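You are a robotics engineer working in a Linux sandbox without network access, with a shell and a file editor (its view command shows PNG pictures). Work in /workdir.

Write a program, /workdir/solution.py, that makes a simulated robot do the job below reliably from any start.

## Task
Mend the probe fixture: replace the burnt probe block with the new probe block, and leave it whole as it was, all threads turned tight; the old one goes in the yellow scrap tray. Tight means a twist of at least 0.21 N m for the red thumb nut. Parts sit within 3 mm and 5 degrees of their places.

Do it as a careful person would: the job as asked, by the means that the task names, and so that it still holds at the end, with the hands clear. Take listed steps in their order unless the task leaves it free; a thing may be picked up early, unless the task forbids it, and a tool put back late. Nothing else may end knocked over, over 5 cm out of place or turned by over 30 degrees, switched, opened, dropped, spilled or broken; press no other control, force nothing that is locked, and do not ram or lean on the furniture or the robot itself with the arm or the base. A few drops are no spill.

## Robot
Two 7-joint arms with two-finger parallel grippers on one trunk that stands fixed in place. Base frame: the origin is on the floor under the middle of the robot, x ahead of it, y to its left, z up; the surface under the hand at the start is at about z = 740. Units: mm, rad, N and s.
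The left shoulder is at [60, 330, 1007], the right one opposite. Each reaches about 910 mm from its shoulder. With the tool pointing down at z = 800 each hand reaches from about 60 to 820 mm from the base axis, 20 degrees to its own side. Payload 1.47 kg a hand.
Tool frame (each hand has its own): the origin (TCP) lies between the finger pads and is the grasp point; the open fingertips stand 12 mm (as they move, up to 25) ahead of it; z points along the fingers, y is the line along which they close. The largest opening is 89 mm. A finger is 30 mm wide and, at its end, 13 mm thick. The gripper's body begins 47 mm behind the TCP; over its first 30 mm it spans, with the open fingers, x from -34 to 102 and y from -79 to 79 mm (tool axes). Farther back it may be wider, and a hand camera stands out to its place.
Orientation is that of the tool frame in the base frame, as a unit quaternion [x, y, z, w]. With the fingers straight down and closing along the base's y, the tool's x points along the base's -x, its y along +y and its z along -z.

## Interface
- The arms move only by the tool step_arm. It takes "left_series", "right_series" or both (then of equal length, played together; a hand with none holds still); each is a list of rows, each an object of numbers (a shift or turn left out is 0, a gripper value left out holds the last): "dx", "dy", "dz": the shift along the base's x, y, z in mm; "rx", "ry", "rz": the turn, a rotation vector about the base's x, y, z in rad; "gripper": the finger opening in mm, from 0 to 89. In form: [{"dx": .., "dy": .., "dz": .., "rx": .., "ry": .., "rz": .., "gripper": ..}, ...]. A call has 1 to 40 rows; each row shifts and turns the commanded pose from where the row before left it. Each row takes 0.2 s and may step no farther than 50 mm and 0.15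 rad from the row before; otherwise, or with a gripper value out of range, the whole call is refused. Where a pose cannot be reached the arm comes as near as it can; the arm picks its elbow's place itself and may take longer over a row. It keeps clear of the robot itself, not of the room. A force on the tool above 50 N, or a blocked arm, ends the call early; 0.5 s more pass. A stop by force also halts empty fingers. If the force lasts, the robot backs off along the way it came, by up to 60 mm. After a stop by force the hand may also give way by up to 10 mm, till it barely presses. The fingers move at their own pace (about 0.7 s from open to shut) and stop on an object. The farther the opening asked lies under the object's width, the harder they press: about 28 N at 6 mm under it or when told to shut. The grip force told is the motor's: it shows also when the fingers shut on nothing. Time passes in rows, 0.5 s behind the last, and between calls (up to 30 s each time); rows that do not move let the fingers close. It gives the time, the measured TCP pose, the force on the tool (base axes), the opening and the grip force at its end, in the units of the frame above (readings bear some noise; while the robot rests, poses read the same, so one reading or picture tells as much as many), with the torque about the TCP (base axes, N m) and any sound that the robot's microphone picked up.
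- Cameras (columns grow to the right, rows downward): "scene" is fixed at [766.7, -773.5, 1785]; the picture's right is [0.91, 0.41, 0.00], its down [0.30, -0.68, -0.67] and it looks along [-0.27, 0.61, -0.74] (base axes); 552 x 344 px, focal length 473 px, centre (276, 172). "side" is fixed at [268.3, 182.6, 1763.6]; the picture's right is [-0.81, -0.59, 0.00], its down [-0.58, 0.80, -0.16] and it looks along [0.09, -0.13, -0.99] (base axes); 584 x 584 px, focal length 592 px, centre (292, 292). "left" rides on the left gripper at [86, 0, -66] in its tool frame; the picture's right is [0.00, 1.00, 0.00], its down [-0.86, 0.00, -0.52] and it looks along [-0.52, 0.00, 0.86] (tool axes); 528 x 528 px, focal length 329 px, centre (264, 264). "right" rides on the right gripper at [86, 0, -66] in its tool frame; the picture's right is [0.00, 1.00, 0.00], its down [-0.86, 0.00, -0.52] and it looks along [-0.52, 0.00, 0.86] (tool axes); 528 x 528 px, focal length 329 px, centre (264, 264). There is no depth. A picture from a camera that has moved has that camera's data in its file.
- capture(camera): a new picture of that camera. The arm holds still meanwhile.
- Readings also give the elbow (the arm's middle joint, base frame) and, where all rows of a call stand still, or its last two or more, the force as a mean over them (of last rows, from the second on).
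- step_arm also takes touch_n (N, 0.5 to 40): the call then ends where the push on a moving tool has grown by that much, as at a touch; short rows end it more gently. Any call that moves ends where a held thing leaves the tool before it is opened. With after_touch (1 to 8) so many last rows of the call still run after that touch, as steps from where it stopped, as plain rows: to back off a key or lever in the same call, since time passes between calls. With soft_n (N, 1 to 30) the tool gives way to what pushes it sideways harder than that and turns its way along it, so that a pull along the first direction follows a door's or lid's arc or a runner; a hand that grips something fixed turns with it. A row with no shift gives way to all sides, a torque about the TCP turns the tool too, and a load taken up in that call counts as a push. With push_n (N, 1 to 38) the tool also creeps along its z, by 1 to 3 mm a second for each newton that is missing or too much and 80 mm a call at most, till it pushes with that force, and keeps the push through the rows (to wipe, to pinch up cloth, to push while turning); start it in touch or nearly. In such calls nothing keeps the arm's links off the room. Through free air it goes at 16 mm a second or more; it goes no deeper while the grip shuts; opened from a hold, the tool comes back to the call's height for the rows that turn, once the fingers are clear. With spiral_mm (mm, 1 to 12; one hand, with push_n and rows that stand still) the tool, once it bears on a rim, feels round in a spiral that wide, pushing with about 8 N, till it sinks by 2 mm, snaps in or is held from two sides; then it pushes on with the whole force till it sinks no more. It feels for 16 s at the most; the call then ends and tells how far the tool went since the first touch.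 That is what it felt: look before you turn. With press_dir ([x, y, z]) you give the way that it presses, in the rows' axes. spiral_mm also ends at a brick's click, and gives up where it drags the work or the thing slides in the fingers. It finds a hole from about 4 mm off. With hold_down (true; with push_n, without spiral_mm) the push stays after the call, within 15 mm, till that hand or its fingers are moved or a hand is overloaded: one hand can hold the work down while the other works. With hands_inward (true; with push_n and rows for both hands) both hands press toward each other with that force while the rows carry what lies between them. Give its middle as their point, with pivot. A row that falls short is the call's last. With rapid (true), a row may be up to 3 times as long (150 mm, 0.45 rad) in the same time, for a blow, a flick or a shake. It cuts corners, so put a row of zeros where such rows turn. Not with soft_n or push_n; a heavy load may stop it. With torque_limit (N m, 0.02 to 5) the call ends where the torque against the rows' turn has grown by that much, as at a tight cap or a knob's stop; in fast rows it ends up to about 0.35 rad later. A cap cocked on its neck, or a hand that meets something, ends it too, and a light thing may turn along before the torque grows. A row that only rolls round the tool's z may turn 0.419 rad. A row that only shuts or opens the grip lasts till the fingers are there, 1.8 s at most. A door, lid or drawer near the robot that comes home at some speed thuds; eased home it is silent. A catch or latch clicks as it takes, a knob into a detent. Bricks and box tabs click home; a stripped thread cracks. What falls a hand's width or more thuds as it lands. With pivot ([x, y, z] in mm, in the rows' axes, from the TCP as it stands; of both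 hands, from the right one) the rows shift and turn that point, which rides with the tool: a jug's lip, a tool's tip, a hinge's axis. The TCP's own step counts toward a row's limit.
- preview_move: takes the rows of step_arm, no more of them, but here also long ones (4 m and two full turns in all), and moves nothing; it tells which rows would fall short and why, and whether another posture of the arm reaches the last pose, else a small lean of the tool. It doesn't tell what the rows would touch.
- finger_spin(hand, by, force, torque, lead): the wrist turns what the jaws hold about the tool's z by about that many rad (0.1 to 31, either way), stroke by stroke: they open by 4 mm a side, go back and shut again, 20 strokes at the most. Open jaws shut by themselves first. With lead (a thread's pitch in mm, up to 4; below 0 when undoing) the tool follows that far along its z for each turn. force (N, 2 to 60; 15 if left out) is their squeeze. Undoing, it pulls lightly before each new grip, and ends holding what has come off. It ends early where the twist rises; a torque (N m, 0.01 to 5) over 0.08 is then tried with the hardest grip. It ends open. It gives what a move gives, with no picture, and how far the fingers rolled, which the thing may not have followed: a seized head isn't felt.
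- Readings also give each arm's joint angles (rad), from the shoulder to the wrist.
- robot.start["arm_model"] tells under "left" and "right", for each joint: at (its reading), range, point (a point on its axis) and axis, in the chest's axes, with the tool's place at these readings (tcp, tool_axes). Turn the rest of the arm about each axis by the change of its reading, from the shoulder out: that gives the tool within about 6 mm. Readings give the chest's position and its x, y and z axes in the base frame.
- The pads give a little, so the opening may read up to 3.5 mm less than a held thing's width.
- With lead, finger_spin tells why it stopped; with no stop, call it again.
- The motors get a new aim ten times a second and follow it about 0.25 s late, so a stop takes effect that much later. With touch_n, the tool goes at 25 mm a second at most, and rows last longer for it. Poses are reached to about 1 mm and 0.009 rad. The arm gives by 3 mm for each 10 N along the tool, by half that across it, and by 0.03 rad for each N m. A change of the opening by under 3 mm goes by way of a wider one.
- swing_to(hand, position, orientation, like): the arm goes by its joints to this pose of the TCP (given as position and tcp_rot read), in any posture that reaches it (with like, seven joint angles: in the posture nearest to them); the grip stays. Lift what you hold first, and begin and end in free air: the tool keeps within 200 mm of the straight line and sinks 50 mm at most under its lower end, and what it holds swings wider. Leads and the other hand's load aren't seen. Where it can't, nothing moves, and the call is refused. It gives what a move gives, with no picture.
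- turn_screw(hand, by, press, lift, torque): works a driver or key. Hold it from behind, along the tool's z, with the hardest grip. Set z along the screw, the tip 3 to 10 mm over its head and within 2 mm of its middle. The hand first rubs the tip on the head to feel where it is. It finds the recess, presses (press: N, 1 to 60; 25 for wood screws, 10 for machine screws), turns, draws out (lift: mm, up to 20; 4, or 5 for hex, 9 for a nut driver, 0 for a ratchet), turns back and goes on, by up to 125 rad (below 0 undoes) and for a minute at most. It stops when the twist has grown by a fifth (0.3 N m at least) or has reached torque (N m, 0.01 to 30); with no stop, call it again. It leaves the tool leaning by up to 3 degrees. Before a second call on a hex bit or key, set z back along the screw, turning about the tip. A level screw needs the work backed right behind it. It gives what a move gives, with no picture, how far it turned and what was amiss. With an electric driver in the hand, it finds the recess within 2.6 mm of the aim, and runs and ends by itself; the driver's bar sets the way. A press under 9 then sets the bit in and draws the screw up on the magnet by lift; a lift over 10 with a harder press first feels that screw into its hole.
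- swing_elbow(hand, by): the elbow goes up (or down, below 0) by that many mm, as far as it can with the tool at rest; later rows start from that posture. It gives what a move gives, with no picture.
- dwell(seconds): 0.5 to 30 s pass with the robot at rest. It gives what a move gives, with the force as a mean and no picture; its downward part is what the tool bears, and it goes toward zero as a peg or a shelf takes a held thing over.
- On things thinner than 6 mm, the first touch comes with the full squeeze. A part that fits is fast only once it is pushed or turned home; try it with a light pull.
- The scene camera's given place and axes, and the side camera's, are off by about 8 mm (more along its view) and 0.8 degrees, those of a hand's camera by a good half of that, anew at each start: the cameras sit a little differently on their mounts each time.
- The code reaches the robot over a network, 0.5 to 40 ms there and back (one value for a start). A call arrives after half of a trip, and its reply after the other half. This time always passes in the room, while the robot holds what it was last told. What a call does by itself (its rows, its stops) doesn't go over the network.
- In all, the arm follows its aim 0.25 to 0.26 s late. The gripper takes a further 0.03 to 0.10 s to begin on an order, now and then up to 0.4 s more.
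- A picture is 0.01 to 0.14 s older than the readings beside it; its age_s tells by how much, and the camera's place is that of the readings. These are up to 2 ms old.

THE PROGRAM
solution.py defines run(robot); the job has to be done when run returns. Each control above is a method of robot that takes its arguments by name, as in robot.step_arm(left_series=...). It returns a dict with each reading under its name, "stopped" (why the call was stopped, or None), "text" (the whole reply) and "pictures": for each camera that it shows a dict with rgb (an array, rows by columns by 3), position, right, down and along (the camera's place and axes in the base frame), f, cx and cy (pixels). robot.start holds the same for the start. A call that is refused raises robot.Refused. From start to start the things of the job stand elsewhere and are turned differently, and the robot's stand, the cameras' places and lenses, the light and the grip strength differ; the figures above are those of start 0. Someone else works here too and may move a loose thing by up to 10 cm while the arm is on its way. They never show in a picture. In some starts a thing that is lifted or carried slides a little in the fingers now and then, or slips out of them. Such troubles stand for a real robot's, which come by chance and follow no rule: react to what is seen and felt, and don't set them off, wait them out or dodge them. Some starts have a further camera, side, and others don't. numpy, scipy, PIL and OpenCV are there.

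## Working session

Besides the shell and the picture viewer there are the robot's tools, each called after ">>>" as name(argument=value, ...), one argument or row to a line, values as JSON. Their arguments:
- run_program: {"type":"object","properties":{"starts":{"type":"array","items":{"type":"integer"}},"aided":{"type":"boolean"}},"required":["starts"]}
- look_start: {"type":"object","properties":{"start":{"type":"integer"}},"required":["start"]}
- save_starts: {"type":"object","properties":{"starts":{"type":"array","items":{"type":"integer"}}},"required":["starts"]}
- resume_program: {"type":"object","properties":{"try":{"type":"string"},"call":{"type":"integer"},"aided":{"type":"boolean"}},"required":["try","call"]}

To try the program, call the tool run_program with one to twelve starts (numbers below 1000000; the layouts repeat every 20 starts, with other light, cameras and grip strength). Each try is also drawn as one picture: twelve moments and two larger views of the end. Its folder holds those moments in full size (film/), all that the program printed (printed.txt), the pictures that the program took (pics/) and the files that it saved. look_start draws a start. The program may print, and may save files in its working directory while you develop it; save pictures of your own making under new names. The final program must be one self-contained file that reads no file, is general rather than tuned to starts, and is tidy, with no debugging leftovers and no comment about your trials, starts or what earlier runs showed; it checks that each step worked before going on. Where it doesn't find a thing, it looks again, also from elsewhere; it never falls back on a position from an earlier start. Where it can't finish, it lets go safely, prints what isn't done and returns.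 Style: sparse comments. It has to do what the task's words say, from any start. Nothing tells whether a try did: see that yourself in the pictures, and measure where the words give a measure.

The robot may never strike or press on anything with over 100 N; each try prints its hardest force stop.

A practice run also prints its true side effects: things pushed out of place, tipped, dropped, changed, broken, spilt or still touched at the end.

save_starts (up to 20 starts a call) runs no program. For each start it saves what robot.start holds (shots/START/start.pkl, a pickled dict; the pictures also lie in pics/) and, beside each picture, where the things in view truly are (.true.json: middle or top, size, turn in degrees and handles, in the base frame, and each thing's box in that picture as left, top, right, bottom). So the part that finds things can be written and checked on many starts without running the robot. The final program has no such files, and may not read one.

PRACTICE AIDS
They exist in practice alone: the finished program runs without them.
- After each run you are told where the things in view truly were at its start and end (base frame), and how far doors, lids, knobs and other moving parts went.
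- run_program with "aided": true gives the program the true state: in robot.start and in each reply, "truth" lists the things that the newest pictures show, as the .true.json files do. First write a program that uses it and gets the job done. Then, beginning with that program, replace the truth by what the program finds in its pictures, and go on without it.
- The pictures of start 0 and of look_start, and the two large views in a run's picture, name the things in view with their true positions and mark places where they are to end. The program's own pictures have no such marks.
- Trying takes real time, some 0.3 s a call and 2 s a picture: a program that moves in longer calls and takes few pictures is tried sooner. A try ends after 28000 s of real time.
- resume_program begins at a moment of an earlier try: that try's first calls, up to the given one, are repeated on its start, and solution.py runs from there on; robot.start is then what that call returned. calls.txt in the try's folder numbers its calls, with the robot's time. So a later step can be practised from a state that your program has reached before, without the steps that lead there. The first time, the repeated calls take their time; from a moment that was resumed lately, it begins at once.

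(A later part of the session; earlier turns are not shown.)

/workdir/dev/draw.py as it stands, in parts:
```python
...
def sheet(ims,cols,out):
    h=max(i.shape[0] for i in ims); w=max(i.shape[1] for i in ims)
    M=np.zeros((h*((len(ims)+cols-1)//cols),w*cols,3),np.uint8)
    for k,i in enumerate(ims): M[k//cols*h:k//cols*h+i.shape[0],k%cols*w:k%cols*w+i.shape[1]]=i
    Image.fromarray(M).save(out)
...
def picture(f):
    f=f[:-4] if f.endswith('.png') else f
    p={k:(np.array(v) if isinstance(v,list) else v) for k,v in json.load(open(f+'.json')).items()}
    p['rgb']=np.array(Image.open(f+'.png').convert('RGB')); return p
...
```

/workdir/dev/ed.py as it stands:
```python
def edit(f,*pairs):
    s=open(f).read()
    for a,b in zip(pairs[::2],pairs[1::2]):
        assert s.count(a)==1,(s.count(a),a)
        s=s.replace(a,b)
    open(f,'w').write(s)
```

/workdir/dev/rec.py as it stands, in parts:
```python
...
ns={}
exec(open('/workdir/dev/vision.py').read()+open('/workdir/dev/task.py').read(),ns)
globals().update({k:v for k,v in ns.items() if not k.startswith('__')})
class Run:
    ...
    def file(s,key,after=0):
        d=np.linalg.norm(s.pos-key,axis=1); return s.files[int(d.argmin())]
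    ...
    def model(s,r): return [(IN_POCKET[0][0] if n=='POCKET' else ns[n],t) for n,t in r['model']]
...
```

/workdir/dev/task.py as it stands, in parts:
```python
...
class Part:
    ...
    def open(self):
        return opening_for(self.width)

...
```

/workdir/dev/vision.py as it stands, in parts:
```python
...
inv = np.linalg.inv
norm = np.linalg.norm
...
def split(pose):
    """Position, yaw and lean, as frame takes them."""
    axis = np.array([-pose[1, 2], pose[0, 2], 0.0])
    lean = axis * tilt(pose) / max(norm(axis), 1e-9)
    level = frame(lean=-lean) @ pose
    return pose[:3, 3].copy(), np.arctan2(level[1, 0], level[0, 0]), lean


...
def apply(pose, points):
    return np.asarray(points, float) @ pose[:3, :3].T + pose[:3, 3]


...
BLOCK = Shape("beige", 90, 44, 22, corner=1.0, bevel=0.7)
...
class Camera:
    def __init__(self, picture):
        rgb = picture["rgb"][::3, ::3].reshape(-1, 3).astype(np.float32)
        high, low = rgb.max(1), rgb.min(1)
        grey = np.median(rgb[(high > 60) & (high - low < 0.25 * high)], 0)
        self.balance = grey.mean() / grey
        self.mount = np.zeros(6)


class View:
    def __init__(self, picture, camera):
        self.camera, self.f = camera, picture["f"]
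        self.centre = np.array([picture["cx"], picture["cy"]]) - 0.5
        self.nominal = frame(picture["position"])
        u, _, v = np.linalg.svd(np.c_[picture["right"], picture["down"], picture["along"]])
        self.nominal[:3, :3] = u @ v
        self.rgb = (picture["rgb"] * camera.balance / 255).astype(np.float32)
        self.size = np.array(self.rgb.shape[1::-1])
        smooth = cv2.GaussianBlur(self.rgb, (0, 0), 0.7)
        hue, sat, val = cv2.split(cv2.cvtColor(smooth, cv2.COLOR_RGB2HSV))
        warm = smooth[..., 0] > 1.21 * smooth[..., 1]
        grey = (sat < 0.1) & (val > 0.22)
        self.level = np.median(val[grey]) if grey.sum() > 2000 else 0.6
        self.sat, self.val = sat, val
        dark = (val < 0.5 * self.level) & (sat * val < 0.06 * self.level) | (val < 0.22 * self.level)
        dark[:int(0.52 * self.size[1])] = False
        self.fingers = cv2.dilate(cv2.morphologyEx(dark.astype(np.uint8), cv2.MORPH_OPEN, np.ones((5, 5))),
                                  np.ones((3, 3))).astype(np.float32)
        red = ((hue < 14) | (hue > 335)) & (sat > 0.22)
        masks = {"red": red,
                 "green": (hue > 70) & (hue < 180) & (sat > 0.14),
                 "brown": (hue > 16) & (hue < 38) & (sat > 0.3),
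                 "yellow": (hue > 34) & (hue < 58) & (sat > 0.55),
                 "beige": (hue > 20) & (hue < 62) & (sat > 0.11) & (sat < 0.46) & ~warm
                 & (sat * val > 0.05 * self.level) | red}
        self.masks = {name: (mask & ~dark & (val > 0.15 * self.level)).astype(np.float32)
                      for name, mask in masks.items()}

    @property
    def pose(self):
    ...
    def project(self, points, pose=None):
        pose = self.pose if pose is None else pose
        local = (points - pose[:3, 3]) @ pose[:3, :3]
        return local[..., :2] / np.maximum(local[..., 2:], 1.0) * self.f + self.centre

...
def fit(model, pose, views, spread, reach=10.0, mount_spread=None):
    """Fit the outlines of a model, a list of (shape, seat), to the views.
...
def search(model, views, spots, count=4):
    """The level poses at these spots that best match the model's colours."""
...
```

>>> run_program(
  starts=[192,193,194,195,196,197,198,199,200,201,202,203],
)

```text
start 192: the program ran to its end; ended at 740 s after 425 calls; force stops 0; side effects: none; picture: runs/038_start192/film.png
truly, at the start (base frame, mm): new probe block middle [535.0, 210.0, 758.0], turned 136.0 degrees; guard plate middle [497.0, 20.0, 817.0], turned -90.0 degrees; red thumb nut middle [497.0, 92.0, 832.0], turned -90.0 degrees; red thumb nut middle [497.0, -52.0, 832.0], turned -90.0 degrees; burnt probe block middle [497.0, 20.0, 808.0], turned -90.0 degrees; scrap tray top [497.0, -260.0, 744.0], turned -90.0 degrees; yellow scrap tray middle [497.0, -260.0, 754.0], turned -90.0 degrees; blue power relay middle [547.0, -460.0, 755.0], turned -78.0 degrees
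truly, at the end (base frame, mm): new probe block middle [497.0, 20.0, 808.0], turned -90.0 degrees; guard plate middle [498.0, 19.0, 817.0], turned -90.0 degrees; red thumb nut middle [497.0, 92.0, 832.0], turned -143.0 degrees; red thumb nut middle [497.0, -52.0, 832.0], turned -99.0 degrees; burnt probe block middle [498.0, -262.0, 762.0], turned -90.0 degrees; scrap tray top [497.0, -260.0, 744.0], turned -90.0 degrees; blue power relay middle [547.0, -460.0, 755.0], turned -78.0 degrees; yellow scrap tray middle [497.0, -260.0, 754.0], turned -90.0 degrees; leaflet middle [736.0, 129.0, 873.0], turned -93.0 degrees
The new block is fitted, both nuts are tight and the burnt block is in the scrap tray.

start 193: the program ran to its end; ended at 737 s after 420 calls; force stops 0; side effects: none; picture: runs/038_start193/film.png
truly, at the start (base frame, mm): new probe block middle [628.0, 349.0, 758.0], turned -124.0 degrees; guard plate middle [497.0, 20.0, 817.0], turned -90.0 degrees; red thumb nut middle [497.0, 92.0, 832.0], turned -90.0 degrees; red thumb nut middle [497.0, -52.0, 832.0], turned -90.0 degrees; burnt probe block middle [497.0, 20.0, 808.0], turned -90.0 degrees; scrap tray top [497.0, -260.0, 744.0], turned -90.0 degrees; yellow scrap tray middle [497.0, -260.0, 754.0], turned -90.0 degrees; blue power relay middle [547.0, -460.0, 755.0], turned -78.0 degrees
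truly, at the end (base frame, mm): new probe block middle [497.0, 20.0, 808.0], turned -90.0 degrees; guard plate middle [497.0, 20.0, 817.0], turned -90.0 degrees; red thumb nut middle [497.0, 92.0, 832.0], turned -110.0 degrees; red thumb nut middle [497.0, -52.0, 832.0], turned -128.0 degrees; burnt probe block middle [496.0, -260.0, 762.0], turned -90.0 degrees; scrap tray top [497.0, -260.0, 744.0], turned -90.0 degrees; blue power relay middle [547.0, -460.0, 755.0], turned -78.0 degrees; yellow scrap tray middle [497.0, -260.0, 754.0], turned -90.0 degrees
The new block is fitted, both nuts are tight and the burnt block is in the scrap tray.

start 194: the program ran to its end; ended at 738 s after 424 calls; force stops 0; side effects: none; picture: runs/038_start194/film.png
truly, at the start (base frame, mm): new probe block middle [722.0, 331.0, 758.0], turned -87.0 degrees; guard plate middle [497.0, 20.0, 817.0], turned -90.0 degrees; red thumb nut middle [497.0, 92.0, 832.0], turned -90.0 degrees; red thumb nut middle [497.0, -52.0, 832.0], turned -90.0 degrees; burnt probe block middle [497.0, 20.0, 808.0], turned -90.0 degrees; scrap tray top [497.0, -260.0, 744.0], turned -90.0 degrees; yellow scrap tray middle [497.0, -260.0, 754.0], turned -90.0 degrees
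truly, at the end (base frame, mm): new probe block middle [497.0, 20.0, 808.0], turned -90.0 degrees; guard plate middle [498.0, 19.0, 817.0], turned -90.0 degrees; red thumb nut middle [497.0, 92.0, 832.0], turned 144.0 degrees; red thumb nut middle [497.0, -52.0, 832.0], turned -126.0 degrees; burnt probe block middle [497.0, -262.0, 762.0], turned -90.0 degrees; scrap tray top [497.0, -260.0, 744.0], turned -90.0 degrees; blue power relay middle [547.0, -460.0, 755.0], turned -78.0 degrees; yellow scrap tray middle [497.0, -260.0, 754.0], turned -90.0 degrees
The new block is fitted, both nuts are tight and the burnt block is in the scrap tray.

start 195: the program ran to its end; ended at 820 s after 471 calls; force stops 0; side effects: none; picture: runs/038_start195/film.png
truly, at the start (base frame, mm): new probe block middle [470.0, 127.0, 758.0], turned 16.0 degrees; guard plate middle [397.0, -130.0, 817.0], turned -90.0 degrees; red thumb nut middle [397.0, -58.0, 832.0], turned -90.0 degrees; red thumb nut middle [397.0, -202.0, 832.0], turned -90.0 degrees; burnt probe block middle [397.0, -130.0, 808.0], turned -90.0 degrees; scrap tray top [397.0, -410.0, 744.0], turned -90.0 degrees; yellow scrap tray middle [397.0, -410.0, 754.0], turned -90.0 degrees; leaflet middle [645.0, -267.0, 873.0], turned -93.0 degrees
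truly, at the end (base frame, mm): new probe block middle [397.0, -130.0, 808.0], turned -90.0 degrees; guard plate middle [397.0, -131.0, 817.0], turned -90.0 degrees; red thumb nut middle [397.0, -58.0, 832.0], turned -86.0 degrees; red thumb nut middle [397.0, -202.0, 832.0], turned -83.0 degrees; burnt probe block middle [397.0, -410.0, 762.0], turned -90.0 degrees; scrap tray top [397.0, -410.0, 744.0], turned -90.0 degrees; blue power relay middle [447.0, -610.0, 755.0], turned -78.0 degrees; yellow scrap tray middle [397.0, -410.0, 754.0], turned -90.0 degrees
The new block is fitted, both nuts are tight and the burnt block is in the scrap tray.

start 196: the program ran to its end; ended at 910 s after 437 calls; force stops 0; side effects: none; picture: runs/038_start196/film.png
truly, at the start (base frame, mm): new probe block middle [496.0, 270.0, 758.0], turned -13.0 degrees; guard plate middle [497.0, -30.0, 817.0], turned -90.0 degrees; red thumb nut middle [497.0, 42.0, 832.0], turned -90.0 degrees; red thumb nut middle [497.0, -102.0, 832.0], turned -90.0 degrees; burnt probe block middle [497.0, -30.0, 808.0], turned -90.0 degrees; scrap tray top [497.0, -310.0, 744.0], turned -90.0 degrees; yellow scrap tray middle [497.0, -310.0, 754.0], turned -90.0 degrees
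truly, at the end (base frame, mm): new probe block middle [497.0, -30.0, 808.0], turned -90.0 degrees; guard plate middle [496.0, -30.0, 817.0], turned -90.0 degrees; red thumb nut middle [497.0, 42.0, 832.0], turned -139.0 degrees; red thumb nut middle [497.0, -102.0, 832.0], turned 120.0 degrees; burnt probe block middle [499.0, -311.0, 762.0], turned -90.0 degrees; scrap tray top [497.0, -310.0, 744.0], turned -90.0 degrees; blue power relay middle [547.0, -510.0, 755.0], turned -78.0 degrees; yellow scrap tray middle [497.0, -310.0, 754.0], turned -90.0 degrees
The new block is fitted, both nuts are tight and the burnt block is in the scrap tray.

start 197: the program ran to its end; ended at 399 s after 248 calls; force stops 0; side effects: none; picture: runs/038_start197/film.png
truly, at the start (base frame, mm): new probe block middle [298.0, 199.0, 758.0], turned 148.0 degrees; guard plate middle [397.0, -30.0, 817.0], turned -90.0 degrees; red thumb nut middle [397.0, 42.0, 832.0], turned -90.0 degrees; red thumb nut middle [397.0, -102.0, 832.0], turned -90.0 degrees; burnt probe block middle [397.0, -30.0, 808.0], turned -90.0 degrees; scrap tray top [397.0, -310.0, 744.0], turned -90.0 degrees; yellow scrap tray middle [397.0, -310.0, 754.0], turned -90.0 degrees; leaflet middle [648.0, -142.0, 873.0], turned -72.0 degrees; blue power relay middle [447.0, -510.0, 755.0], turned -78.0 degrees
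truly, at the end (base frame, mm): new probe block middle [298.0, 199.0, 758.0], turned 148.0 degrees; guard plate middle [538.0, 230.0, 745.0], turned 0.0 degrees; red thumb nut middle [451.0, 43.0, 799.0], turned -64.0 degrees; red thumb nut middle [448.0, -103.0, 799.0], turned -165.0 degrees; burnt probe block middle [397.0, -30.0, 808.0], turned -90.0 degrees; scrap tray top [397.0, -310.0, 744.0], turned -90.0 degrees; blue power relay middle [447.0, -510.0, 755.0], turned -78.0 degrees; yellow scrap tray middle [397.0, -310.0, 754.0], turned -90.0 degrees
Could not put the burnt block in the scrap tray: the scrap tray was not found.
Not done: put the burnt block in the scrap tray; fit the new block; refit the guard plate; screw the first nut tight; screw the second nut tight.

start 198: the program ran to its end; ended at 774 s after 440 calls; force stops 0; side effects: none; picture: runs/038_start198/film.png
truly, at the start (base frame, mm): new probe block middle [581.0, 225.0, 758.0], turned 166.0 degrees; guard plate middle [447.0, 20.0, 817.0], turned -90.0 degrees; red thumb nut middle [447.0, 92.0, 832.0], turned -90.0 degrees; red thumb nut middle [447.0, -52.0, 832.0], turned -90.0 degrees; burnt probe block middle [447.0, 20.0, 808.0], turned -90.0 degrees; scrap tray top [447.0, -260.0, 744.0], turned -90.0 degrees; yellow scrap tray middle [447.0, -260.0, 754.0], turned -90.0 degrees; blue power relay middle [497.0, -460.0, 755.0], turned -78.0 degrees
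truly, at the end (base frame, mm): new probe block middle [447.0, 21.0, 808.0], turned -90.0 degrees; guard plate middle [448.0, 20.0, 817.0], turned -90.0 degrees; red thumb nut middle [447.0, 92.0, 832.0], turned 145.0 degrees; red thumb nut middle [447.0, -52.0, 832.0], turned -129.0 degrees; burnt probe block middle [448.0, -260.0, 762.0], turned -90.0 degrees; scrap tray top [447.0, -260.0, 744.0], turned -90.0 degrees; blue power relay middle [497.0, -460.0, 755.0], turned -78.0 degrees; yellow scrap tray middle [447.0, -260.0, 754.0], turned -90.0 degrees
The new block is fitted, both nuts are tight and the burnt block is in the scrap tray.

start 199: the program ran to its end; ended at 722 s after 414 calls; force stops 0; side effects: none; picture: runs/038_start199/film.png
truly, at the start (base frame, mm): new probe block middle [461.0, 370.0, 758.0], turned -93.0 degrees; guard plate middle [397.0, 20.0, 817.0], turned -90.0 degrees; red thumb nut middle [397.0, 92.0, 832.0], turned -90.0 degrees; red thumb nut middle [397.0, -52.0, 832.0], turned -90.0 degrees; burnt probe block middle [397.0, 20.0, 808.0], turned -90.0 degrees; scrap tray top [397.0, -260.0, 744.0], turned -90.0 degrees; leaflet middle [663.0, -113.0, 873.0], turned -93.0 degrees; yellow scrap tray middle [397.0, -260.0, 754.0], turned -90.0 degrees; blue power relay middle [447.0, -460.0, 755.0], turned -78.0 degrees
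truly, at the end (base frame, mm): new probe block middle [397.0, 20.0, 808.0], turned -90.0 degrees; guard plate middle [396.0, 19.0, 817.0], turned -90.0 degrees; red thumb nut middle [397.0, 92.0, 832.0], turned -100.0 degrees; red thumb nut middle [397.0, -52.0, 832.0], turned -122.0 degrees; burnt probe block middle [396.0, -262.0, 762.0], turned -90.0 degrees; scrap tray top [397.0, -260.0, 744.0], turned -90.0 degrees; blue power relay middle [447.0, -460.0, 755.0], turned -78.0 degrees; yellow scrap tray middle [397.0, -260.0, 754.0], turned -90.0 degrees
The new block is fitted, both nuts are tight and the burnt block is in the scrap tray.

start 200: the program ran to its end; ended at 782 s after 445 calls; force stops 0; side effects: none; picture: runs/038_start200/film.png
truly, at the start (base frame, mm): new probe block middle [496.0, 316.0, 758.0], turned 66.0 degrees; guard plate middle [447.0, 20.0, 817.0], turned -90.0 degrees; red thumb nut middle [447.0, 92.0, 832.0], turned -90.0 degrees; red thumb nut middle [447.0, -52.0, 832.0], turned -90.0 degrees; burnt probe block middle [447.0, 20.0, 808.0], turned -90.0 degrees; scrap tray top [447.0, -260.0, 744.0], turned -90.0 degrees; yellow scrap tray middle [447.0, -260.0, 754.0], turned -90.0 degrees; leaflet middle [733.0, 12.0, 873.0], turned -106.0 degrees
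truly, at the end (base frame, mm): new probe block middle [447.0, 20.0, 808.0], turned -90.0 degrees; guard plate middle [448.0, 21.0, 817.0], turned -90.0 degrees; red thumb nut middle [447.0, 92.0, 832.0], turned -110.0 degrees; red thumb nut middle [447.0, -52.0, 832.0], turned -125.0 degrees; burnt probe block middle [446.0, -261.0, 762.0], turned -90.0 degrees; scrap tray top [447.0, -260.0, 744.0], turned -90.0 degrees; blue power relay middle [497.0, -460.0, 755.0], turned -78.0 degrees; yellow scrap tray middle [447.0, -260.0, 754.0], turned -90.0 degrees
The new block is fitted, both nuts are tight and the burnt block is in the scrap tray.

start 201: the program ran to its end; ended at 717 s after 413 calls; force stops 0; side effects: none; picture: runs/038_start201/film.png
truly, at the start (base frame, mm): new probe block middle [643.0, 246.0, 758.0], turned -133.0 degrees; guard plate middle [547.0, 20.0, 817.0], turned -90.0 degrees; red thumb nut middle [547.0, 92.0, 832.0], turned -90.0 degrees; red thumb nut middle [547.0, -52.0, 832.0], turned -90.0 degrees; burnt probe block middle [547.0, 20.0, 808.0], turned -90.0 degrees; scrap tray top [547.0, -260.0, 744.0], turned -90.0 degrees; yellow scrap tray middle [547.0, -260.0, 754.0], turned -90.0 degrees
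truly, at the end (base frame, mm): new probe block middle [547.0, 20.0, 808.0], turned -90.0 degrees; guard plate middle [547.0, 20.0, 817.0], turned -90.0 degrees; red thumb nut middle [547.0, 92.0, 832.0], turned -110.0 degrees; red thumb nut middle [547.0, -52.0, 832.0], turned -110.0 degrees; burnt probe block middle [547.0, -261.0, 762.0], turned -90.0 degrees; scrap tray top [547.0, -260.0, 744.0], turned -90.0 degrees; blue power relay middle [597.0, -460.0, 755.0], turned -78.0 degrees; yellow scrap tray middle [547.0, -260.0, 754.0], turned -90.0 degrees
The new block is fitted, both nuts are tight and the burnt block is in the scrap tray.

start 202: the program ran to its end; ended at 782 s after 435 calls; force stops 0; side effects: none; picture: runs/038_start202/film.png
truly, at the start (base frame, mm): new probe block middle [475.0, 231.0, 758.0], turned 127.0 degrees; guard plate middle [547.0, 20.0, 817.0], turned -90.0 degrees; red thumb nut middle [547.0, 92.0, 832.0], turned -90.0 degrees; red thumb nut middle [547.0, -52.0, 832.0], turned -90.0 degrees; burnt probe block middle [547.0, 20.0, 808.0], turned -90.0 degrees; scrap tray top [547.0, -260.0, 744.0], turned -90.0 degrees; yellow scrap tray middle [547.0, -260.0, 754.0], turned -90.0 degrees; blue power relay middle [597.0, -460.0, 755.0], turned -78.0 degrees
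truly, at the end (base frame, mm): new probe block middle [547.0, 20.0, 808.0], turned -90.0 degrees; guard plate middle [547.0, 21.0, 817.0], turned -90.0 degrees; red thumb nut middle [547.0, 92.0, 832.0], turned -109.0 degrees; red thumb nut middle [547.0, -52.0, 832.0], turned -96.0 degrees; burnt probe block middle [546.0, -260.0, 762.0], turned -90.0 degrees; scrap tray top [547.0, -260.0, 744.0], turned -90.0 degrees; blue power relay middle [597.0, -460.0, 755.0], turned -78.0 degrees; yellow scrap tray middle [547.0, -260.0, 754.0], turned -90.0 degrees
The new block is fitted, both nuts are tight and the burnt block is in the scrap tray.

start 203: the program ran to its end; ended at 722 s after 415 calls; force stops 0; side effects: none; picture: runs/038_start203/film.png
truly, at the start (base frame, mm): new probe block middle [517.0, 221.0, 758.0], turned 176.0 degrees; guard plate middle [397.0, 20.0, 817.0], turned -90.0 degrees; red thumb nut middle [397.0, 92.0, 832.0], turned -90.0 degrees; red thumb nut middle [397.0, -52.0, 832.0], turned -90.0 degrees; burnt probe block middle [397.0, 20.0, 808.0], turned -90.0 degrees; scrap tray top [397.0, -260.0, 744.0], turned -90.0 degrees; yellow scrap tray middle [397.0, -260.0, 754.0], turned -90.0 degrees; blue power relay middle [447.0, -460.0, 755.0], turned -78.0 degrees; leaflet middle [739.0, 29.0, 873.0], turned -92.0 degrees
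truly, at the end (base frame, mm): new probe block middle [397.0, 20.0, 808.0], turned -90.0 degrees; guard plate middle [397.0, 19.0, 817.0], turned -90.0 degrees; red thumb nut middle [397.0, 92.0, 832.0], turned -117.0 degrees; red thumb nut middle [397.0, -52.0, 832.0], turned -120.0 degrees; burnt probe block middle [397.0, -259.0, 762.0], turned -90.0 degrees; scrap tray top [397.0, -260.0, 744.0], turned -90.0 degrees; blue power relay middle [447.0, -460.0, 755.0], turned -78.0 degrees; yellow scrap tray middle [397.0, -260.0, 754.0], turned -90.0 degrees
The new block is fitted, both nuts are tight and the burnt block is in the scrap tray.
```

```bash
cd /workdir && ls runs/038_start197/pics | grep right | grep png | tr '\n' ' '; python3 - <<'E'
import sys,glob; sys.path.insert(0,'dev')
from draw import *
fs=sorted(glob.glob('runs/038_start197/pics/*right.png'))
ims=[np.array(Image.open(f).convert('RGB').resize((352,352))) for f in fs[:12]]
sheet(ims,4,'my/a.png')
E
```

```text
000_right.png 210_right.png 213_right.png 217_right.png 220_right.png 224_right.png 227_right.png 231_right.png 235_right.png 238_right.png 241_right.png 245_right.png 249_right.png 252_right.png 256_right.png 259_right.png 262_right.png 267_right.png 270_right.png 273_right.png 277_right.png 280_right.png 284_right.png 
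```

View /workdir/my/a.png

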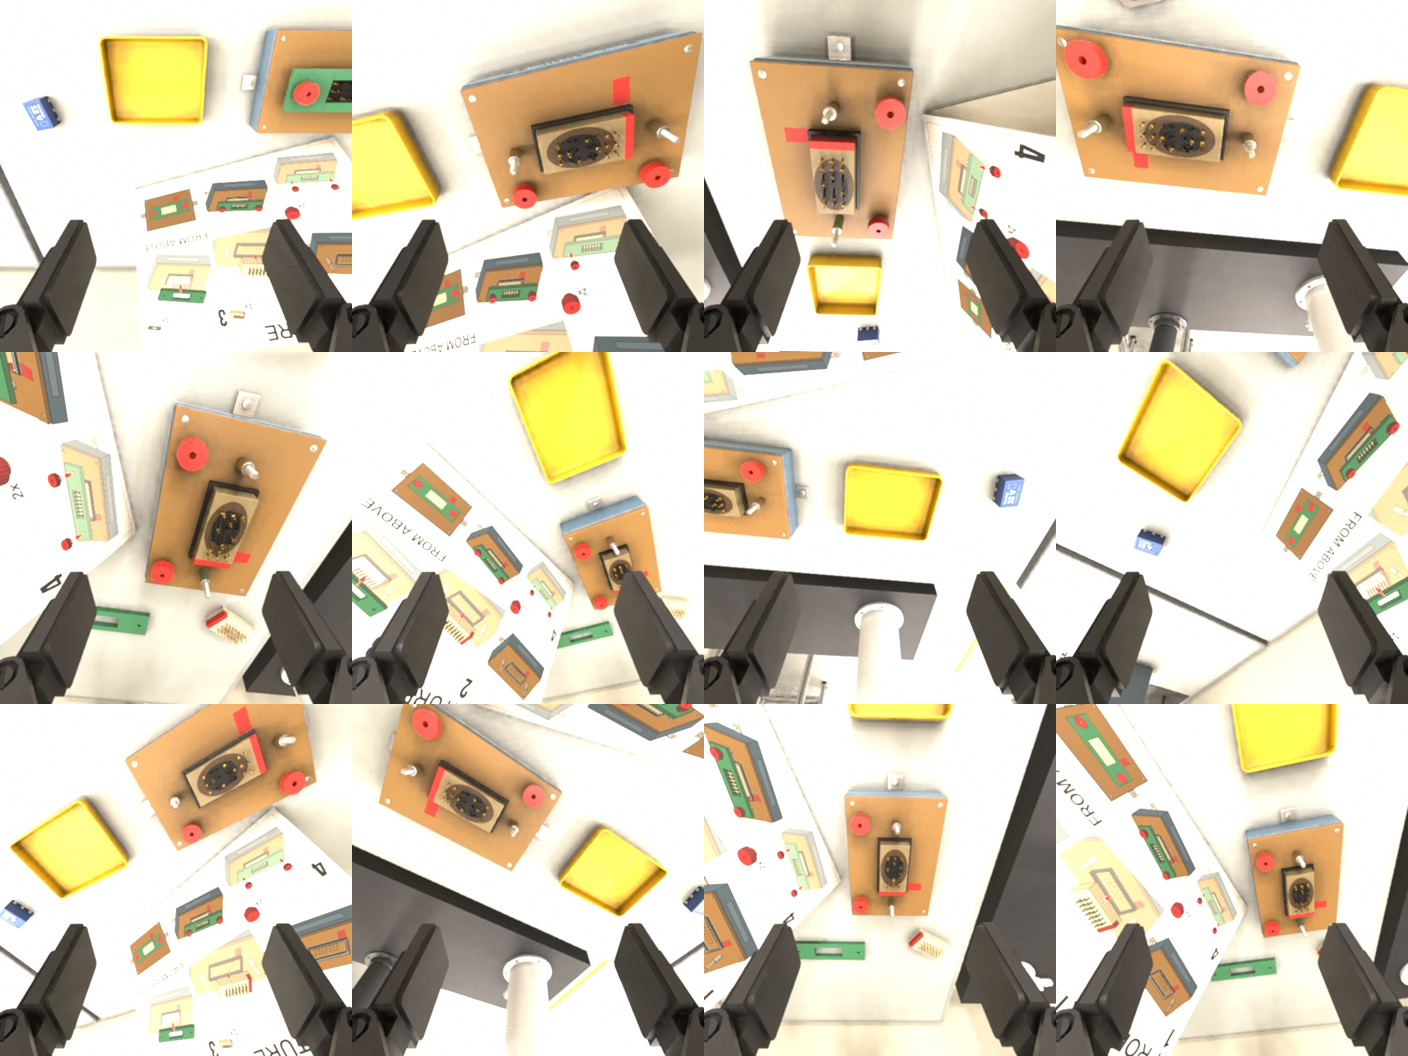

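```bash
cd /workdir && cat > my/expo.py <<'E'
import sys,glob,re; sys.path.insert(0,'dev')
from rec import *
p=picture('runs/038_start197/pics/000_right.png'); c=Camera(p); v=View(p,c)
print(c.balance,v.level, p['rgb'][120,230], cv2.cvtColor(v.rgb,cv2.COLOR_RGB2HSV)[120,230], v.masks['yellow'][120,230])
seen={}
for f in glob.glob('runs/*/pics/000_left.png')+glob.glob('runs/*/pics/000_right.png')+glob.glob('shots/*/pics/*left.png')+glob.glob('shots/*/pics/*right.png'):
    m=re.search(r'start(\d+)|shots/(\d+)',f); s=int(m.group(1) or m.group(2)); cam='left' if 'left' in f else 'right'
    if (s,cam) in seen: continue
    rgb=np.array(Image.open(f).convert('RGB'))
    seen[s,cam]=((rgb.min(2)>=250).mean(),np.median(rgb.max(2)),f)
for cam in ('left','right'):
    l=sorted([(round(v[0],2),int(v[1]),k[0]) for k,v in seen.items() if k[1]==cam],reverse=True)
    print(cam,len(l),l[:14]); print('  darkest',sorted(l,key=lambda t:t[1])[:8])
E
python3 my/expo.py; ls shots | tr '\n' ' '
```

```text
[0.9973856 1.0013124 1.0013124] 0.99979657 [254 254  93] [60.371227   0.6338582  0.9973857] 0.0
left 137 [(np.float64(0.01), 184, 150), (np.float64(0.0), 213, 113), (np.float64(0.0), 168, 157), (np.float64(0.0), 166, 192), (np.float64(0.0), 163, 110), (np.float64(0.0), 161, 131), (np.float64(0.0), 161, 124), (np.float64(0.0), 161, 17), (np.float64(0.0), 160, 188), (np.float64(0.0), 157, 135), (np.float64(0.0), 157, 112), (np.float64(0.0), 157, 26), (np.float64(0.0), 156, 105), (np.float64(0.0), 155, 109)]
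  darkest [(np.float64(0.0), 100, 191), (np.float64(0.0), 102, 145), (np.float64(0.0), 102, 21), (np.float64(0.0), 107, 4), (np.float64(0.0), 108, 152), (np.float64(0.0), 110, 13), (np.float64(0.0), 111, 166), (np.float64(0.0), 111, 142)]
right 137 [(np.float64(0.47), 255, 197), (np.float64(0.0), 196, 103), (np.float64(0.0), 195, 46), (np.float64(0.0), 193, 117), (np.float64(0.0), 192, 192), (np.float64(0.0), 192, 55), (np.float64(0.0), 189, 109), (np.float64(0.0), 186, 105), (np.float64(0.0), 185, 198), (np.float64(0.0), 184, 157), (np.float64(0.0), 184, 19), (np.float64(0.0), 183, 124), (np.float64(0.0), 182, 196), (np.float64(0.0), 180, 17)]
  darkest [(np.float64(0.0), 113, 36), (np.float64(0.0), 120, 102), (np.float64(0.0), 120, 101), (np.float64(0.0), 121, 21), (np.float64(0.0), 123, 156), (np.float64(0.0), 123, 142), (np.float64(0.0), 123, 22), (np.float64(0.0), 123, 4)]
0 1 10 11 12 13 14 15 16 17 18 19 2 3 4 5 6 7 8 9 
```

```bash
cd /workdir && cat > my/gain.py <<'E'
import sys,glob,re; sys.path.insert(0,'dev')
from rec import *
for s in ('038_start197','034_start157','034_start177','024_start117'):
    g=glob.glob('runs/'+s+'/pics/000_right.png') or glob.glob('runs/*'+s[3:]+'/pics/000_right.png')
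    p=picture(g[0]); c=Camera(p); v=View(p,c)
    rgb=p['rgb'].astype(float)
    med=lambda m: np.median(rgb[m>0],0) if (m>0).sum() else None
    print(s,'level %.2f'%v.level,'fingers',med(v.fingers),{k:med(m) for k,m in v.masks.items()})
E
python3 my/gain.py; python3 - <<'E'
import sys,glob; sys.path.insert(0,'/workdir/dev')
from draw import *
fs=['/workdir/runs/038_start197/pics/000_right.png','/workdir/runs/038_start197/pics/000_left.png','/workdir/runs/034_start177/pics/000_right.png']+glob.glob('/workdir/runs/*_start113/pics/000_left.png')[:1]
sheet([np.array(Image.open(f).convert('RGB').resize((352,352))) for f in fs],4,'/workdir/my/a.png')
E
```

```text
038_start197 level 1.00 fingers [78. 73. 65.] {'red': array([249., 102.,  86.]), 'green': array([118., 175., 122.]), 'brown': array([211., 155.,  95.]), 'yellow': array([253., 211.,  77.]), 'beige': array([230., 208., 174.])}
034_start157 level 0.74 fingers [41. 38. 32.] {'red': array([145.,  52.,  42.]), 'green': array([64., 96., 61.]), 'brown': array([125.,  90.,  51.]), 'yellow': array([205., 156.,  51.]), 'beige': array([164., 139., 101.])}
034_start177 level 0.61 fingers [30. 28. 26.] {'red': array([130.5,  49. ,  44. ]), 'green': array([52., 84., 59.]), 'brown': array([98., 73., 44.]), 'yellow': array([168., 132.,  51.]), 'beige': array([133., 110.,  88.])}
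024_start117 level 0.75 fingers [48. 44. 35.] {'red': array([174.,  61.,  46.]), 'green': array([ 77., 116.,  73.]), 'brown': array([140., 101.,  55.]), 'yellow': array([227., 174.,  61.]), 'beige': array([179., 145., 105.])}
```

View /workdir/my/a.png

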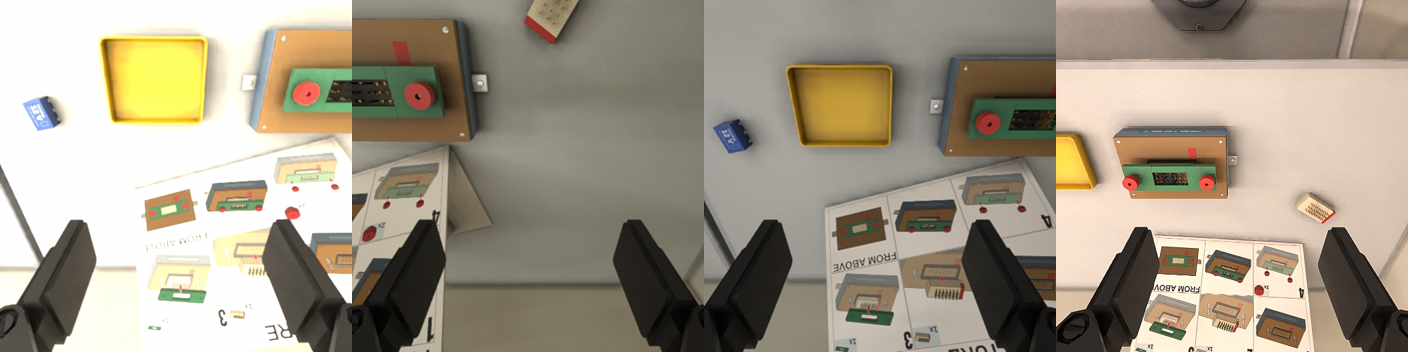

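```bash
cd /workdir && cat > my/replay_gain.py <<'E'
import sys,glob,re,collections; sys.path.insert(0,'dev')
import rec
from rec import *
from multiprocessing import Pool
target=float(sys.argv[1])
def job(name):
    R=Run(name); gains={}; cams={}
    for cam in ('left','right'):
        fs=[f for f in R.files if f.endswith(cam+'.png')]
        c=Camera(picture(fs[0])); vals=[]
        for f in fs[1:5]:
            p=picture(f); v=View(p,c); vals.append(np.median(p['rgb'][...,0][v.masks['brown']>0]))
        gains[cam]=target/np.median(vals) if target else 1
    def pic(f):
        p=picture(f); g=gains['left' if 'left' in f else 'right']
        p['rgb']=np.clip(p['rgb']*g,0,254.4).astype(np.uint8); return p
    for cam in gains: cams[cam]=Camera(pic([f for f in R.files if f.endswith(cam+'.png')][0]))
    out=[]; cache={}
    for r in R.fits:
        if r['out'][1]<0.6: continue
        fs=[R.file(k) for k in r['views']]
        cam=cams['left' if 'left' in fs[0] else 'right']; cam.mount=r['mount'].copy()
        vs=[]
        for f in fs:
            if f not in cache: cache[f]=View(pic(f),cams['left' if 'left' in f else 'right'])
            vs.append(cache[f])
        pose,sup=fit(R.model(r),r['pose'],vs,r['spread'],r['reach'],r['ms'])
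        e=inv(r['out'][0])@pose
        out.append((r['by'] if r['by']!='<genexpr>' else 'match','+'.join(n for n,_ in r['model'][:1]),'L' if 'left' in fs[0] else 'R',r['out'][1],sup,norm(e[:3,3]),name,fs[0]))
    return out
names=[d.split('/')[-1] for d in sorted(glob.glob('runs/037_*'))]
with Pool(6) as P: res=sum(P.map(job,names),[])
import pickle; pickle.dump(res,open('my/gain_res.pkl','wb'))
g=collections.defaultdict(list)
for r in res: g[r[:3]].append(r[3:6])
for k in sorted(g):
    a=np.array(g[k]); print('%-40s n%4d  was %.2f now med %.2f p10 %.2f min %.2f  shift med %.2f max %.1f'%(k,len(a),np.median(a[:,0]),np.median(a[:,1]),np.percentile(a[:,1],10),a[:,1].min(),np.median(a[:,2]),a[:,2].max()))
E
nproc; time OMP_NUM_THREADS=1 python3 my/replay_gain.py 215
```

```text
2
Still running in the background as job /tmp/bash_jobs.1000/c4ffd0279d6d (pid 9630).
```

```bash
cd /tmp/bash_jobs.1000/c4ffd0279d6d 2>/dev/null && ls && cat rc stdout stderr; ps aux | grep replay | head; free -m
```

```text
pid
stderr
stdout
waiter
2
agent     9730  2.1  0.0   4320   356 ?        S    15:15   0:00 grep replay
               total        used        free      shared  buff/cache   available
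Mem:            3987        3900          86          13          37          86
Swap:              0           0           0cat: rc: No such file or directory
```

```bash
cd /workdir && kill -- -$(cat /tmp/bash_jobs.1000/c4ffd0279d6d/pid); sleep 2; ps aux | grep replay_gain | grep -v grep | wc -l; sed -i 's/Pool(6)/Pool(2)/; s/^        vs=\[\]$/        vs=[]\n        for old in [k for k in cache if k not in fs]: del cache[old]/; s/names=\[d.split(.\/.)\[-1\] for d in sorted(glob.glob(.runs\/037_\*.))\]/names=[d.split("\/")[-1] for d in sorted(glob.glob("runs\/037_*"))][:8]/' my/replay_gain.py && time OMP_NUM_THREADS=1 timeout 500 python3 my/replay_gain.py 215
```

```text
0
('calibrate', 'SLAB', 'L')               n  32  was 0.93 now med 0.90 p10 0.88 min 0.86  shift med 0.03 max 0.5
('find_fixture', 'SLAB', 'L')            n   4  was 0.68 now med 0.66 p10 0.62 min 0.61  shift med 0.27 max 0.6
('match', 'BLOCK', 'L')                  n  56  was 0.96 now med 0.68 p10 0.47 min 0.42  shift med 0.12 max 0.7
('match', 'BLOCK', 'R')                  n  25  was 0.75 now med 0.72 p10 0.54 min 0.47  shift med 0.28 max 3.1
('match', 'NUT', 'L')                    n 212  was 1.00 now med 1.00 p10 0.83 min 0.60  shift med 0.06 max 0.8
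('match', 'PLATE', 'L')                  n 119  was 0.99 now med 0.99 p10 0.97 min 0.72  shift med 0.01 max 0.6
('match', 'POCKET', 'L')                 n  88  was 0.94 now med 0.41 p10 0.24 min 0.05  shift med 0.86 max 7.0
('match', 'POCKET', 'R')                 n  98  was 0.88 now med 0.63 p10 0.32 min 0.11  shift med 0.82 max 6.1
('match', 'TRAY', 'R')                   n  17  was 0.77 now med 0.79 p10 0.59 min 0.59  shift med 2.12 max 2.8
('recognise', 'BLOCK', 'L')              n  21  was 0.83 now med 0.46 p10 0.31 min 0.15  shift med 2.54 max 15.8
('recognise', 'PLATE', 'L')              n   5  was 0.69 now med 0.68 p10 0.59 min 0.58  shift med 0.22 max 4.2
('recognise', 'TRAY', 'R')               n  16  was 0.88 now med 0.79 p10 0.55 min 0.50  shift med 0.83 max 2.6
('scrap_old_block', 'SLAB', 'R')         n  16  was 0.94 now med 0.93 p10 0.88 min 0.87  shift med 0.04 max 0.1
real	1m2.606s
user	1m50.018s
sys	0m1.229s
```

```bash
cd /workdir && cat > my/show_gain.py <<'E'
import sys,glob,re,collections,pickle; sys.path.insert(0,'dev')
from rec import *
target=float(sys.argv[1]); name=sys.argv[2]
R=Run(name); gains={}; cams={}
for cam in ('left','right'):
    fs=[f for f in R.files if f.endswith(cam+'.png')]
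    c=Camera(picture(fs[0])); vals=[]
    for f in fs[1:5]:
        p=picture(f); v=View(p,c); vals.append(np.median(p['rgb'][...,0][v.masks['brown']>0]))
    gains[cam]=target/np.median(vals)
def pic(f):
    p=picture(f); g=gains['left' if 'left' in f else 'right']
    p['rgb']=np.clip(p['rgb']*g,0,254.4).astype(np.uint8); return p
for cam in gains: cams[cam]=Camera(pic([f for f in R.files if f.endswith(cam+'.png')][0]))
print(gains,[c.balance for c in cams.values()],[Camera(picture([f for f in R.files if f.endswith(cam+'.png')][0])).balance for cam in gains])
ims=[]; seen=set()
for r in R.fits[::-1]:
    if r['model'][0][0] not in('BLOCK','POCKET') or r['out'][1]<.7: continue
    for k in r['views']:
        f=R.file(k)
        if f in seen: continue
        seen.add(f)
        cam=cams['left' if 'left' in f else 'right']; cam.mount=r['mount'].copy()
        p=pic(f); v=View(p,cam); c=v.project(apply(r['out'][0],BLOCK.vertices)); m=c.mean(0); h=max(np.ptp(c,axis=0).max()*.65,40)
        if not (20<m).all() or not (m<508).all(): continue
        M=np.array([[130/h,0,130-m[0]*130/h],[0,130/h,130-m[1]*130/h]])
        a=cv2.warpAffine(p['rgb'],M,(260,260)); b=cv2.warpAffine((v.masks['beige']*255).astype(np.uint8),M,(260,260))
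        ims.append(np.vstack([a,np.dstack([b]*3)]))
sheet(ims[:12],6,'my/a.png')
E
python3 my/show_gain.py 215 037_start182
```

```text
{'left': np.float64(1.9545454545454546), 'right': np.float64(1.8454935622317596)} [array([0.96825397, 0.96825397, 1.0701754 ], dtype=float32), array([0.9973753, 0.9973753, 1.005291 ], dtype=float32)] [array([0.974359 , 0.9669211, 1.0644257], dtype=float32), array([0.9353535, 0.9830148, 1.0945626], dtype=float32)]
```

View /workdir/my/a.png

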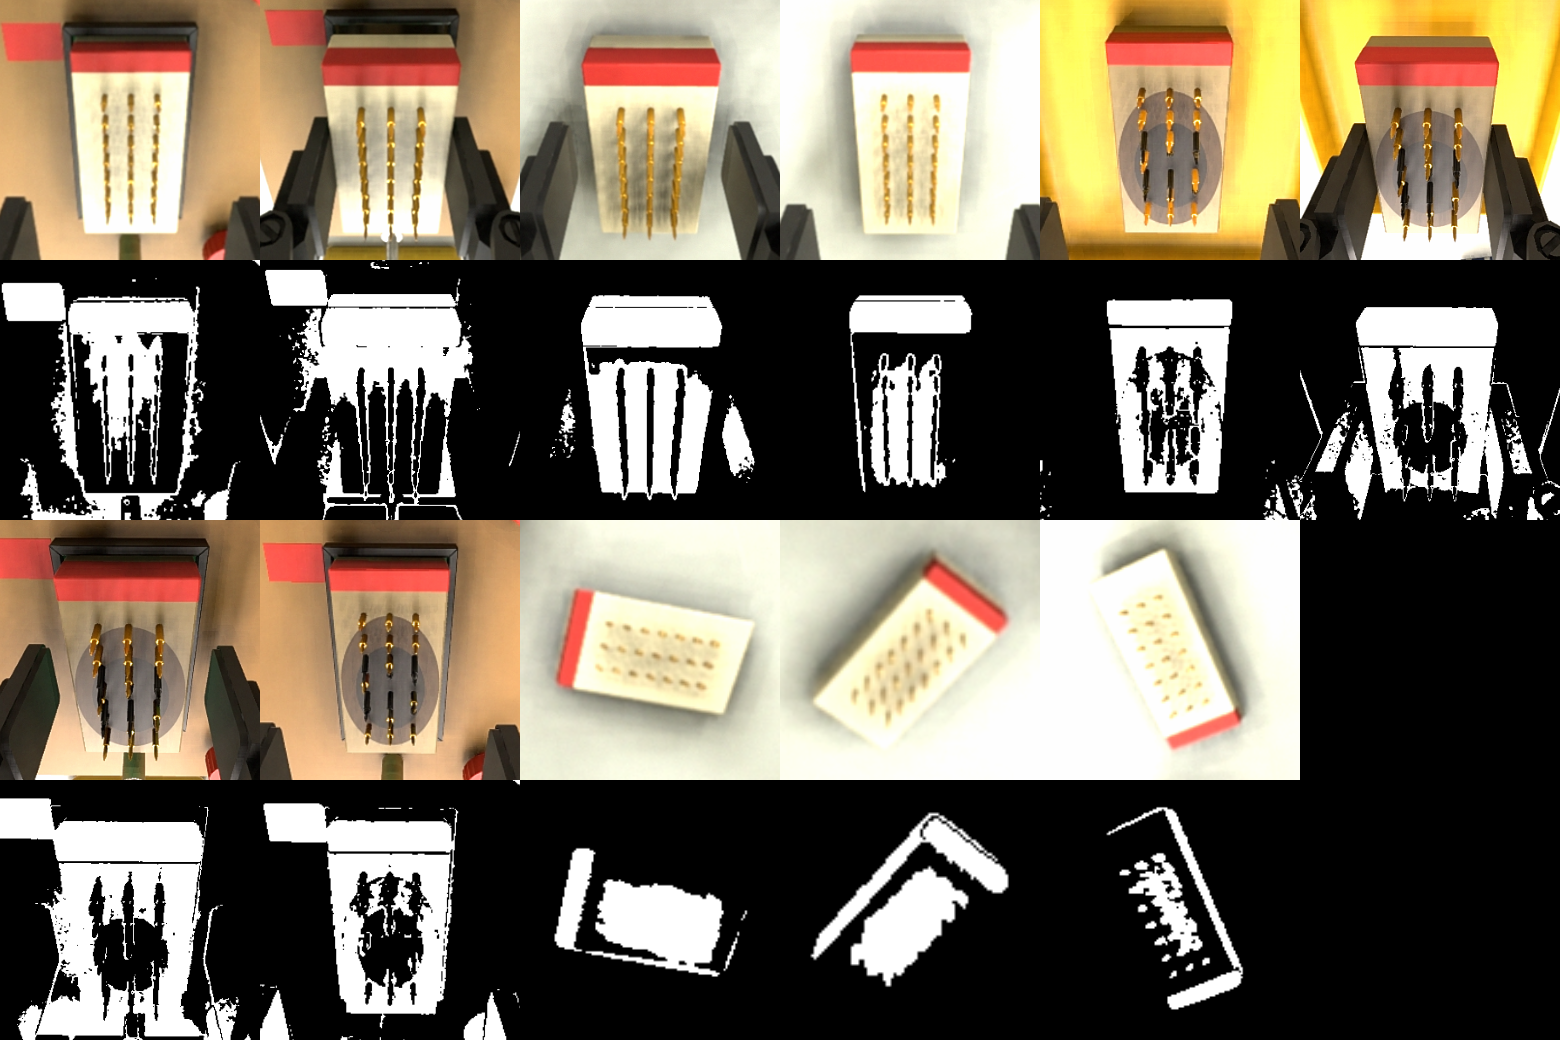

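```bash
cd /workdir && cat > my/expo2.py <<'E'
import sys,glob,re; sys.path.insert(0,'dev')
from rec import *
seen={}
for d in sorted(glob.glob('runs/0[1-3]*')):
    s=int(re.search(r'start(\d+)',d).group(1))
    for cam in ('left','right'):
        fs=sorted(glob.glob(d+'/pics/*%s.png'%cam))
        if (s,cam) in seen or len(fs)<5: continue
        try:
            c=Camera(picture(fs[0])); p=picture(fs[2]); v=View(p,c)
            seen[s,cam]=(int(np.median(p['rgb'][...,0][v.masks['brown']>0])),round(float(np.mean([(picture(f)['rgb'].max(2)>=250).mean() for f in fs[1:5]])),2))
        except Exception as e: print(d,e)
for cam in ('left','right'):
    l=sorted([(v[0],v[1],k[0]) for k,v in seen.items() if k[1]==cam],reverse=True)
    print(cam,len(l),l[:10],l[-6:],np.percentile([x[0] for x in l],[10,50,90]))
E
python3 my/expo2.py
```

```text
left 118 [(163, 0.09, 113), (147, 0.03, 188), (139, 0.0, 43), (136, 0.0, 114), (135, 0.01, 109), (133, 0.0, 39), (131, 0.03, 157), (130, 0.0, 107), (130, 0.0, 34), (129, 0.03, 150)] [(88, 0.0, 121), (88, 0.0, 21), (85, 0.0, 25), (83, 0.0, 152), (82, 0.0, 40), (80, 0.0, 191)] [ 95.4 112.  129. ]
right 115 [(216, 0.45, 197), (148, 0.03, 55), (147, 0.04, 157), (147, 0.01, 117), (146, 0.01, 46), (144, 0.04, 103), (143, 0.02, 137), (142, 0.04, 192), (142, 0.0, 159), (141, 0.02, 109)] [(94, 0.0, 191), (94, 0.0, 151), (90, 0.0, 126), (89, 0.0, 36), (89, 0.0, 21), (86, 0.0, 22)] [100.4 117.  139.2]
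```

```bash
cd /workdir && cp dev/vision.py my/vision_038.py && cp dev/task.py my/task_038.py && cp solution.py my/solution_038.py && python3 - <<'E'
import sys; sys.path.insert(0,'dev')
from ed import edit
edit('dev/vision.py',
"rgb[(high > 60) & (high - low < 0.25 * high)]","rgb[(high > 60) & (high < 245) & (high - low < 0.25 * high)]",
"""        self.rgb = (picture["rgb"] * camera.balance / 255).astype(np.float32)
""","""        white = 0.98 * camera.balance.min()
        self.rgb = np.minimum(picture["rgb"] * camera.balance / 255, white).astype(np.float32)
""",
"""        warm = smooth[..., 0] > 1.21 * smooth[..., 1]
""","""        warm, glare = smooth[..., 0] > 1.21 * smooth[..., 1], val > 0.99 * white
""",
"""                 "yellow": (hue > 34) & (hue < 58) & (sat > 0.55),
                 "beige": (hue > 20) & (hue < 62) & (sat > 0.11) & (sat < 0.46) & ~warm
""","""                 "yellow": (hue > 34) & (hue < 58 + 4 * glare) & (sat > 0.55 - 0.1 * glare),
                 "beige": (hue > 20) & (hue < 62) & (sat > 0.11 - 0.05 * glare) & (sat < 0.46) & ~warm
""",
"""                      for name, mask in masks.items()}
""","""                      for name, mask in masks.items()}
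        self.masks["beige"][glare & (sat < 0.06)] = 0.5  # overexposed: may be table or block
""")
E
time OMP_NUM_THREADS=1 timeout 500 python3 my/replay_gain.py 215;  python3 my/show_gain.py 215 037_start182
```

```text
('calibrate', 'SLAB', 'L')               n  32  was 0.93 now med 0.89 p10 0.87 min 0.85  shift med 0.05 max 0.6
('find_fixture', 'SLAB', 'L')            n   4  was 0.68 now med 0.66 p10 0.61 min 0.60  shift med 0.32 max 1.1
('match', 'BLOCK', 'L')                  n  56  was 0.96 now med 0.92 p10 0.64 min 0.56  shift med 0.09 max 0.6
('match', 'BLOCK', 'R')                  n  25  was 0.75 now med 0.72 p10 0.55 min 0.48  shift med 0.20 max 2.4
('match', 'NUT', 'L')                    n 212  was 1.00 now med 1.00 p10 0.83 min 0.61  shift med 0.08 max 0.9
('match', 'PLATE', 'L')                  n 119  was 0.99 now med 0.99 p10 0.97 min 0.72  shift med 0.01 max 0.7
('match', 'POCKET', 'L')                 n  88  was 0.94 now med 0.50 p10 0.27 min 0.06  shift med 0.91 max 5.7
('match', 'POCKET', 'R')                 n  98  was 0.88 now med 0.58 p10 0.31 min 0.06  shift med 0.74 max 5.8
('match', 'TRAY', 'R')                   n  17  was 0.77 now med 0.70 p10 0.52 min 0.47  shift med 0.37 max 2.0
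('recognise', 'BLOCK', 'L')              n  21  was 0.83 now med 0.60 p10 0.28 min 0.16  shift med 1.12 max 13.8
('recognise', 'PLATE', 'L')              n   5  was 0.69 now med 0.69 p10 0.60 min 0.60  shift med 0.21 max 3.9
('recognise', 'TRAY', 'R')               n  16  was 0.88 now med 0.90 p10 0.58 min 0.57  shift med 0.46 max 1.7
('scrap_old_block', 'SLAB', 'R')         n  16  was 0.94 now med 0.92 p10 0.87 min 0.85  shift med 0.09 max 0.1
{'left': np.float64(1.9545454545454546), 'right': np.float64(1.8454935622317596)} [array([0.95543677, 0.9657658 , 1.0894309 ], dtype=float32), array([0.93703705, 0.9863548 , 1.0881721 ], dtype=float32)] [array([0.974359 , 0.9669211, 1.0644257], dtype=float32), array([0.9353535, 0.9830148, 1.0945626], dtype=float32)]
real	1m0.989s
user	1m53.564s
sys	0m0.905s
```

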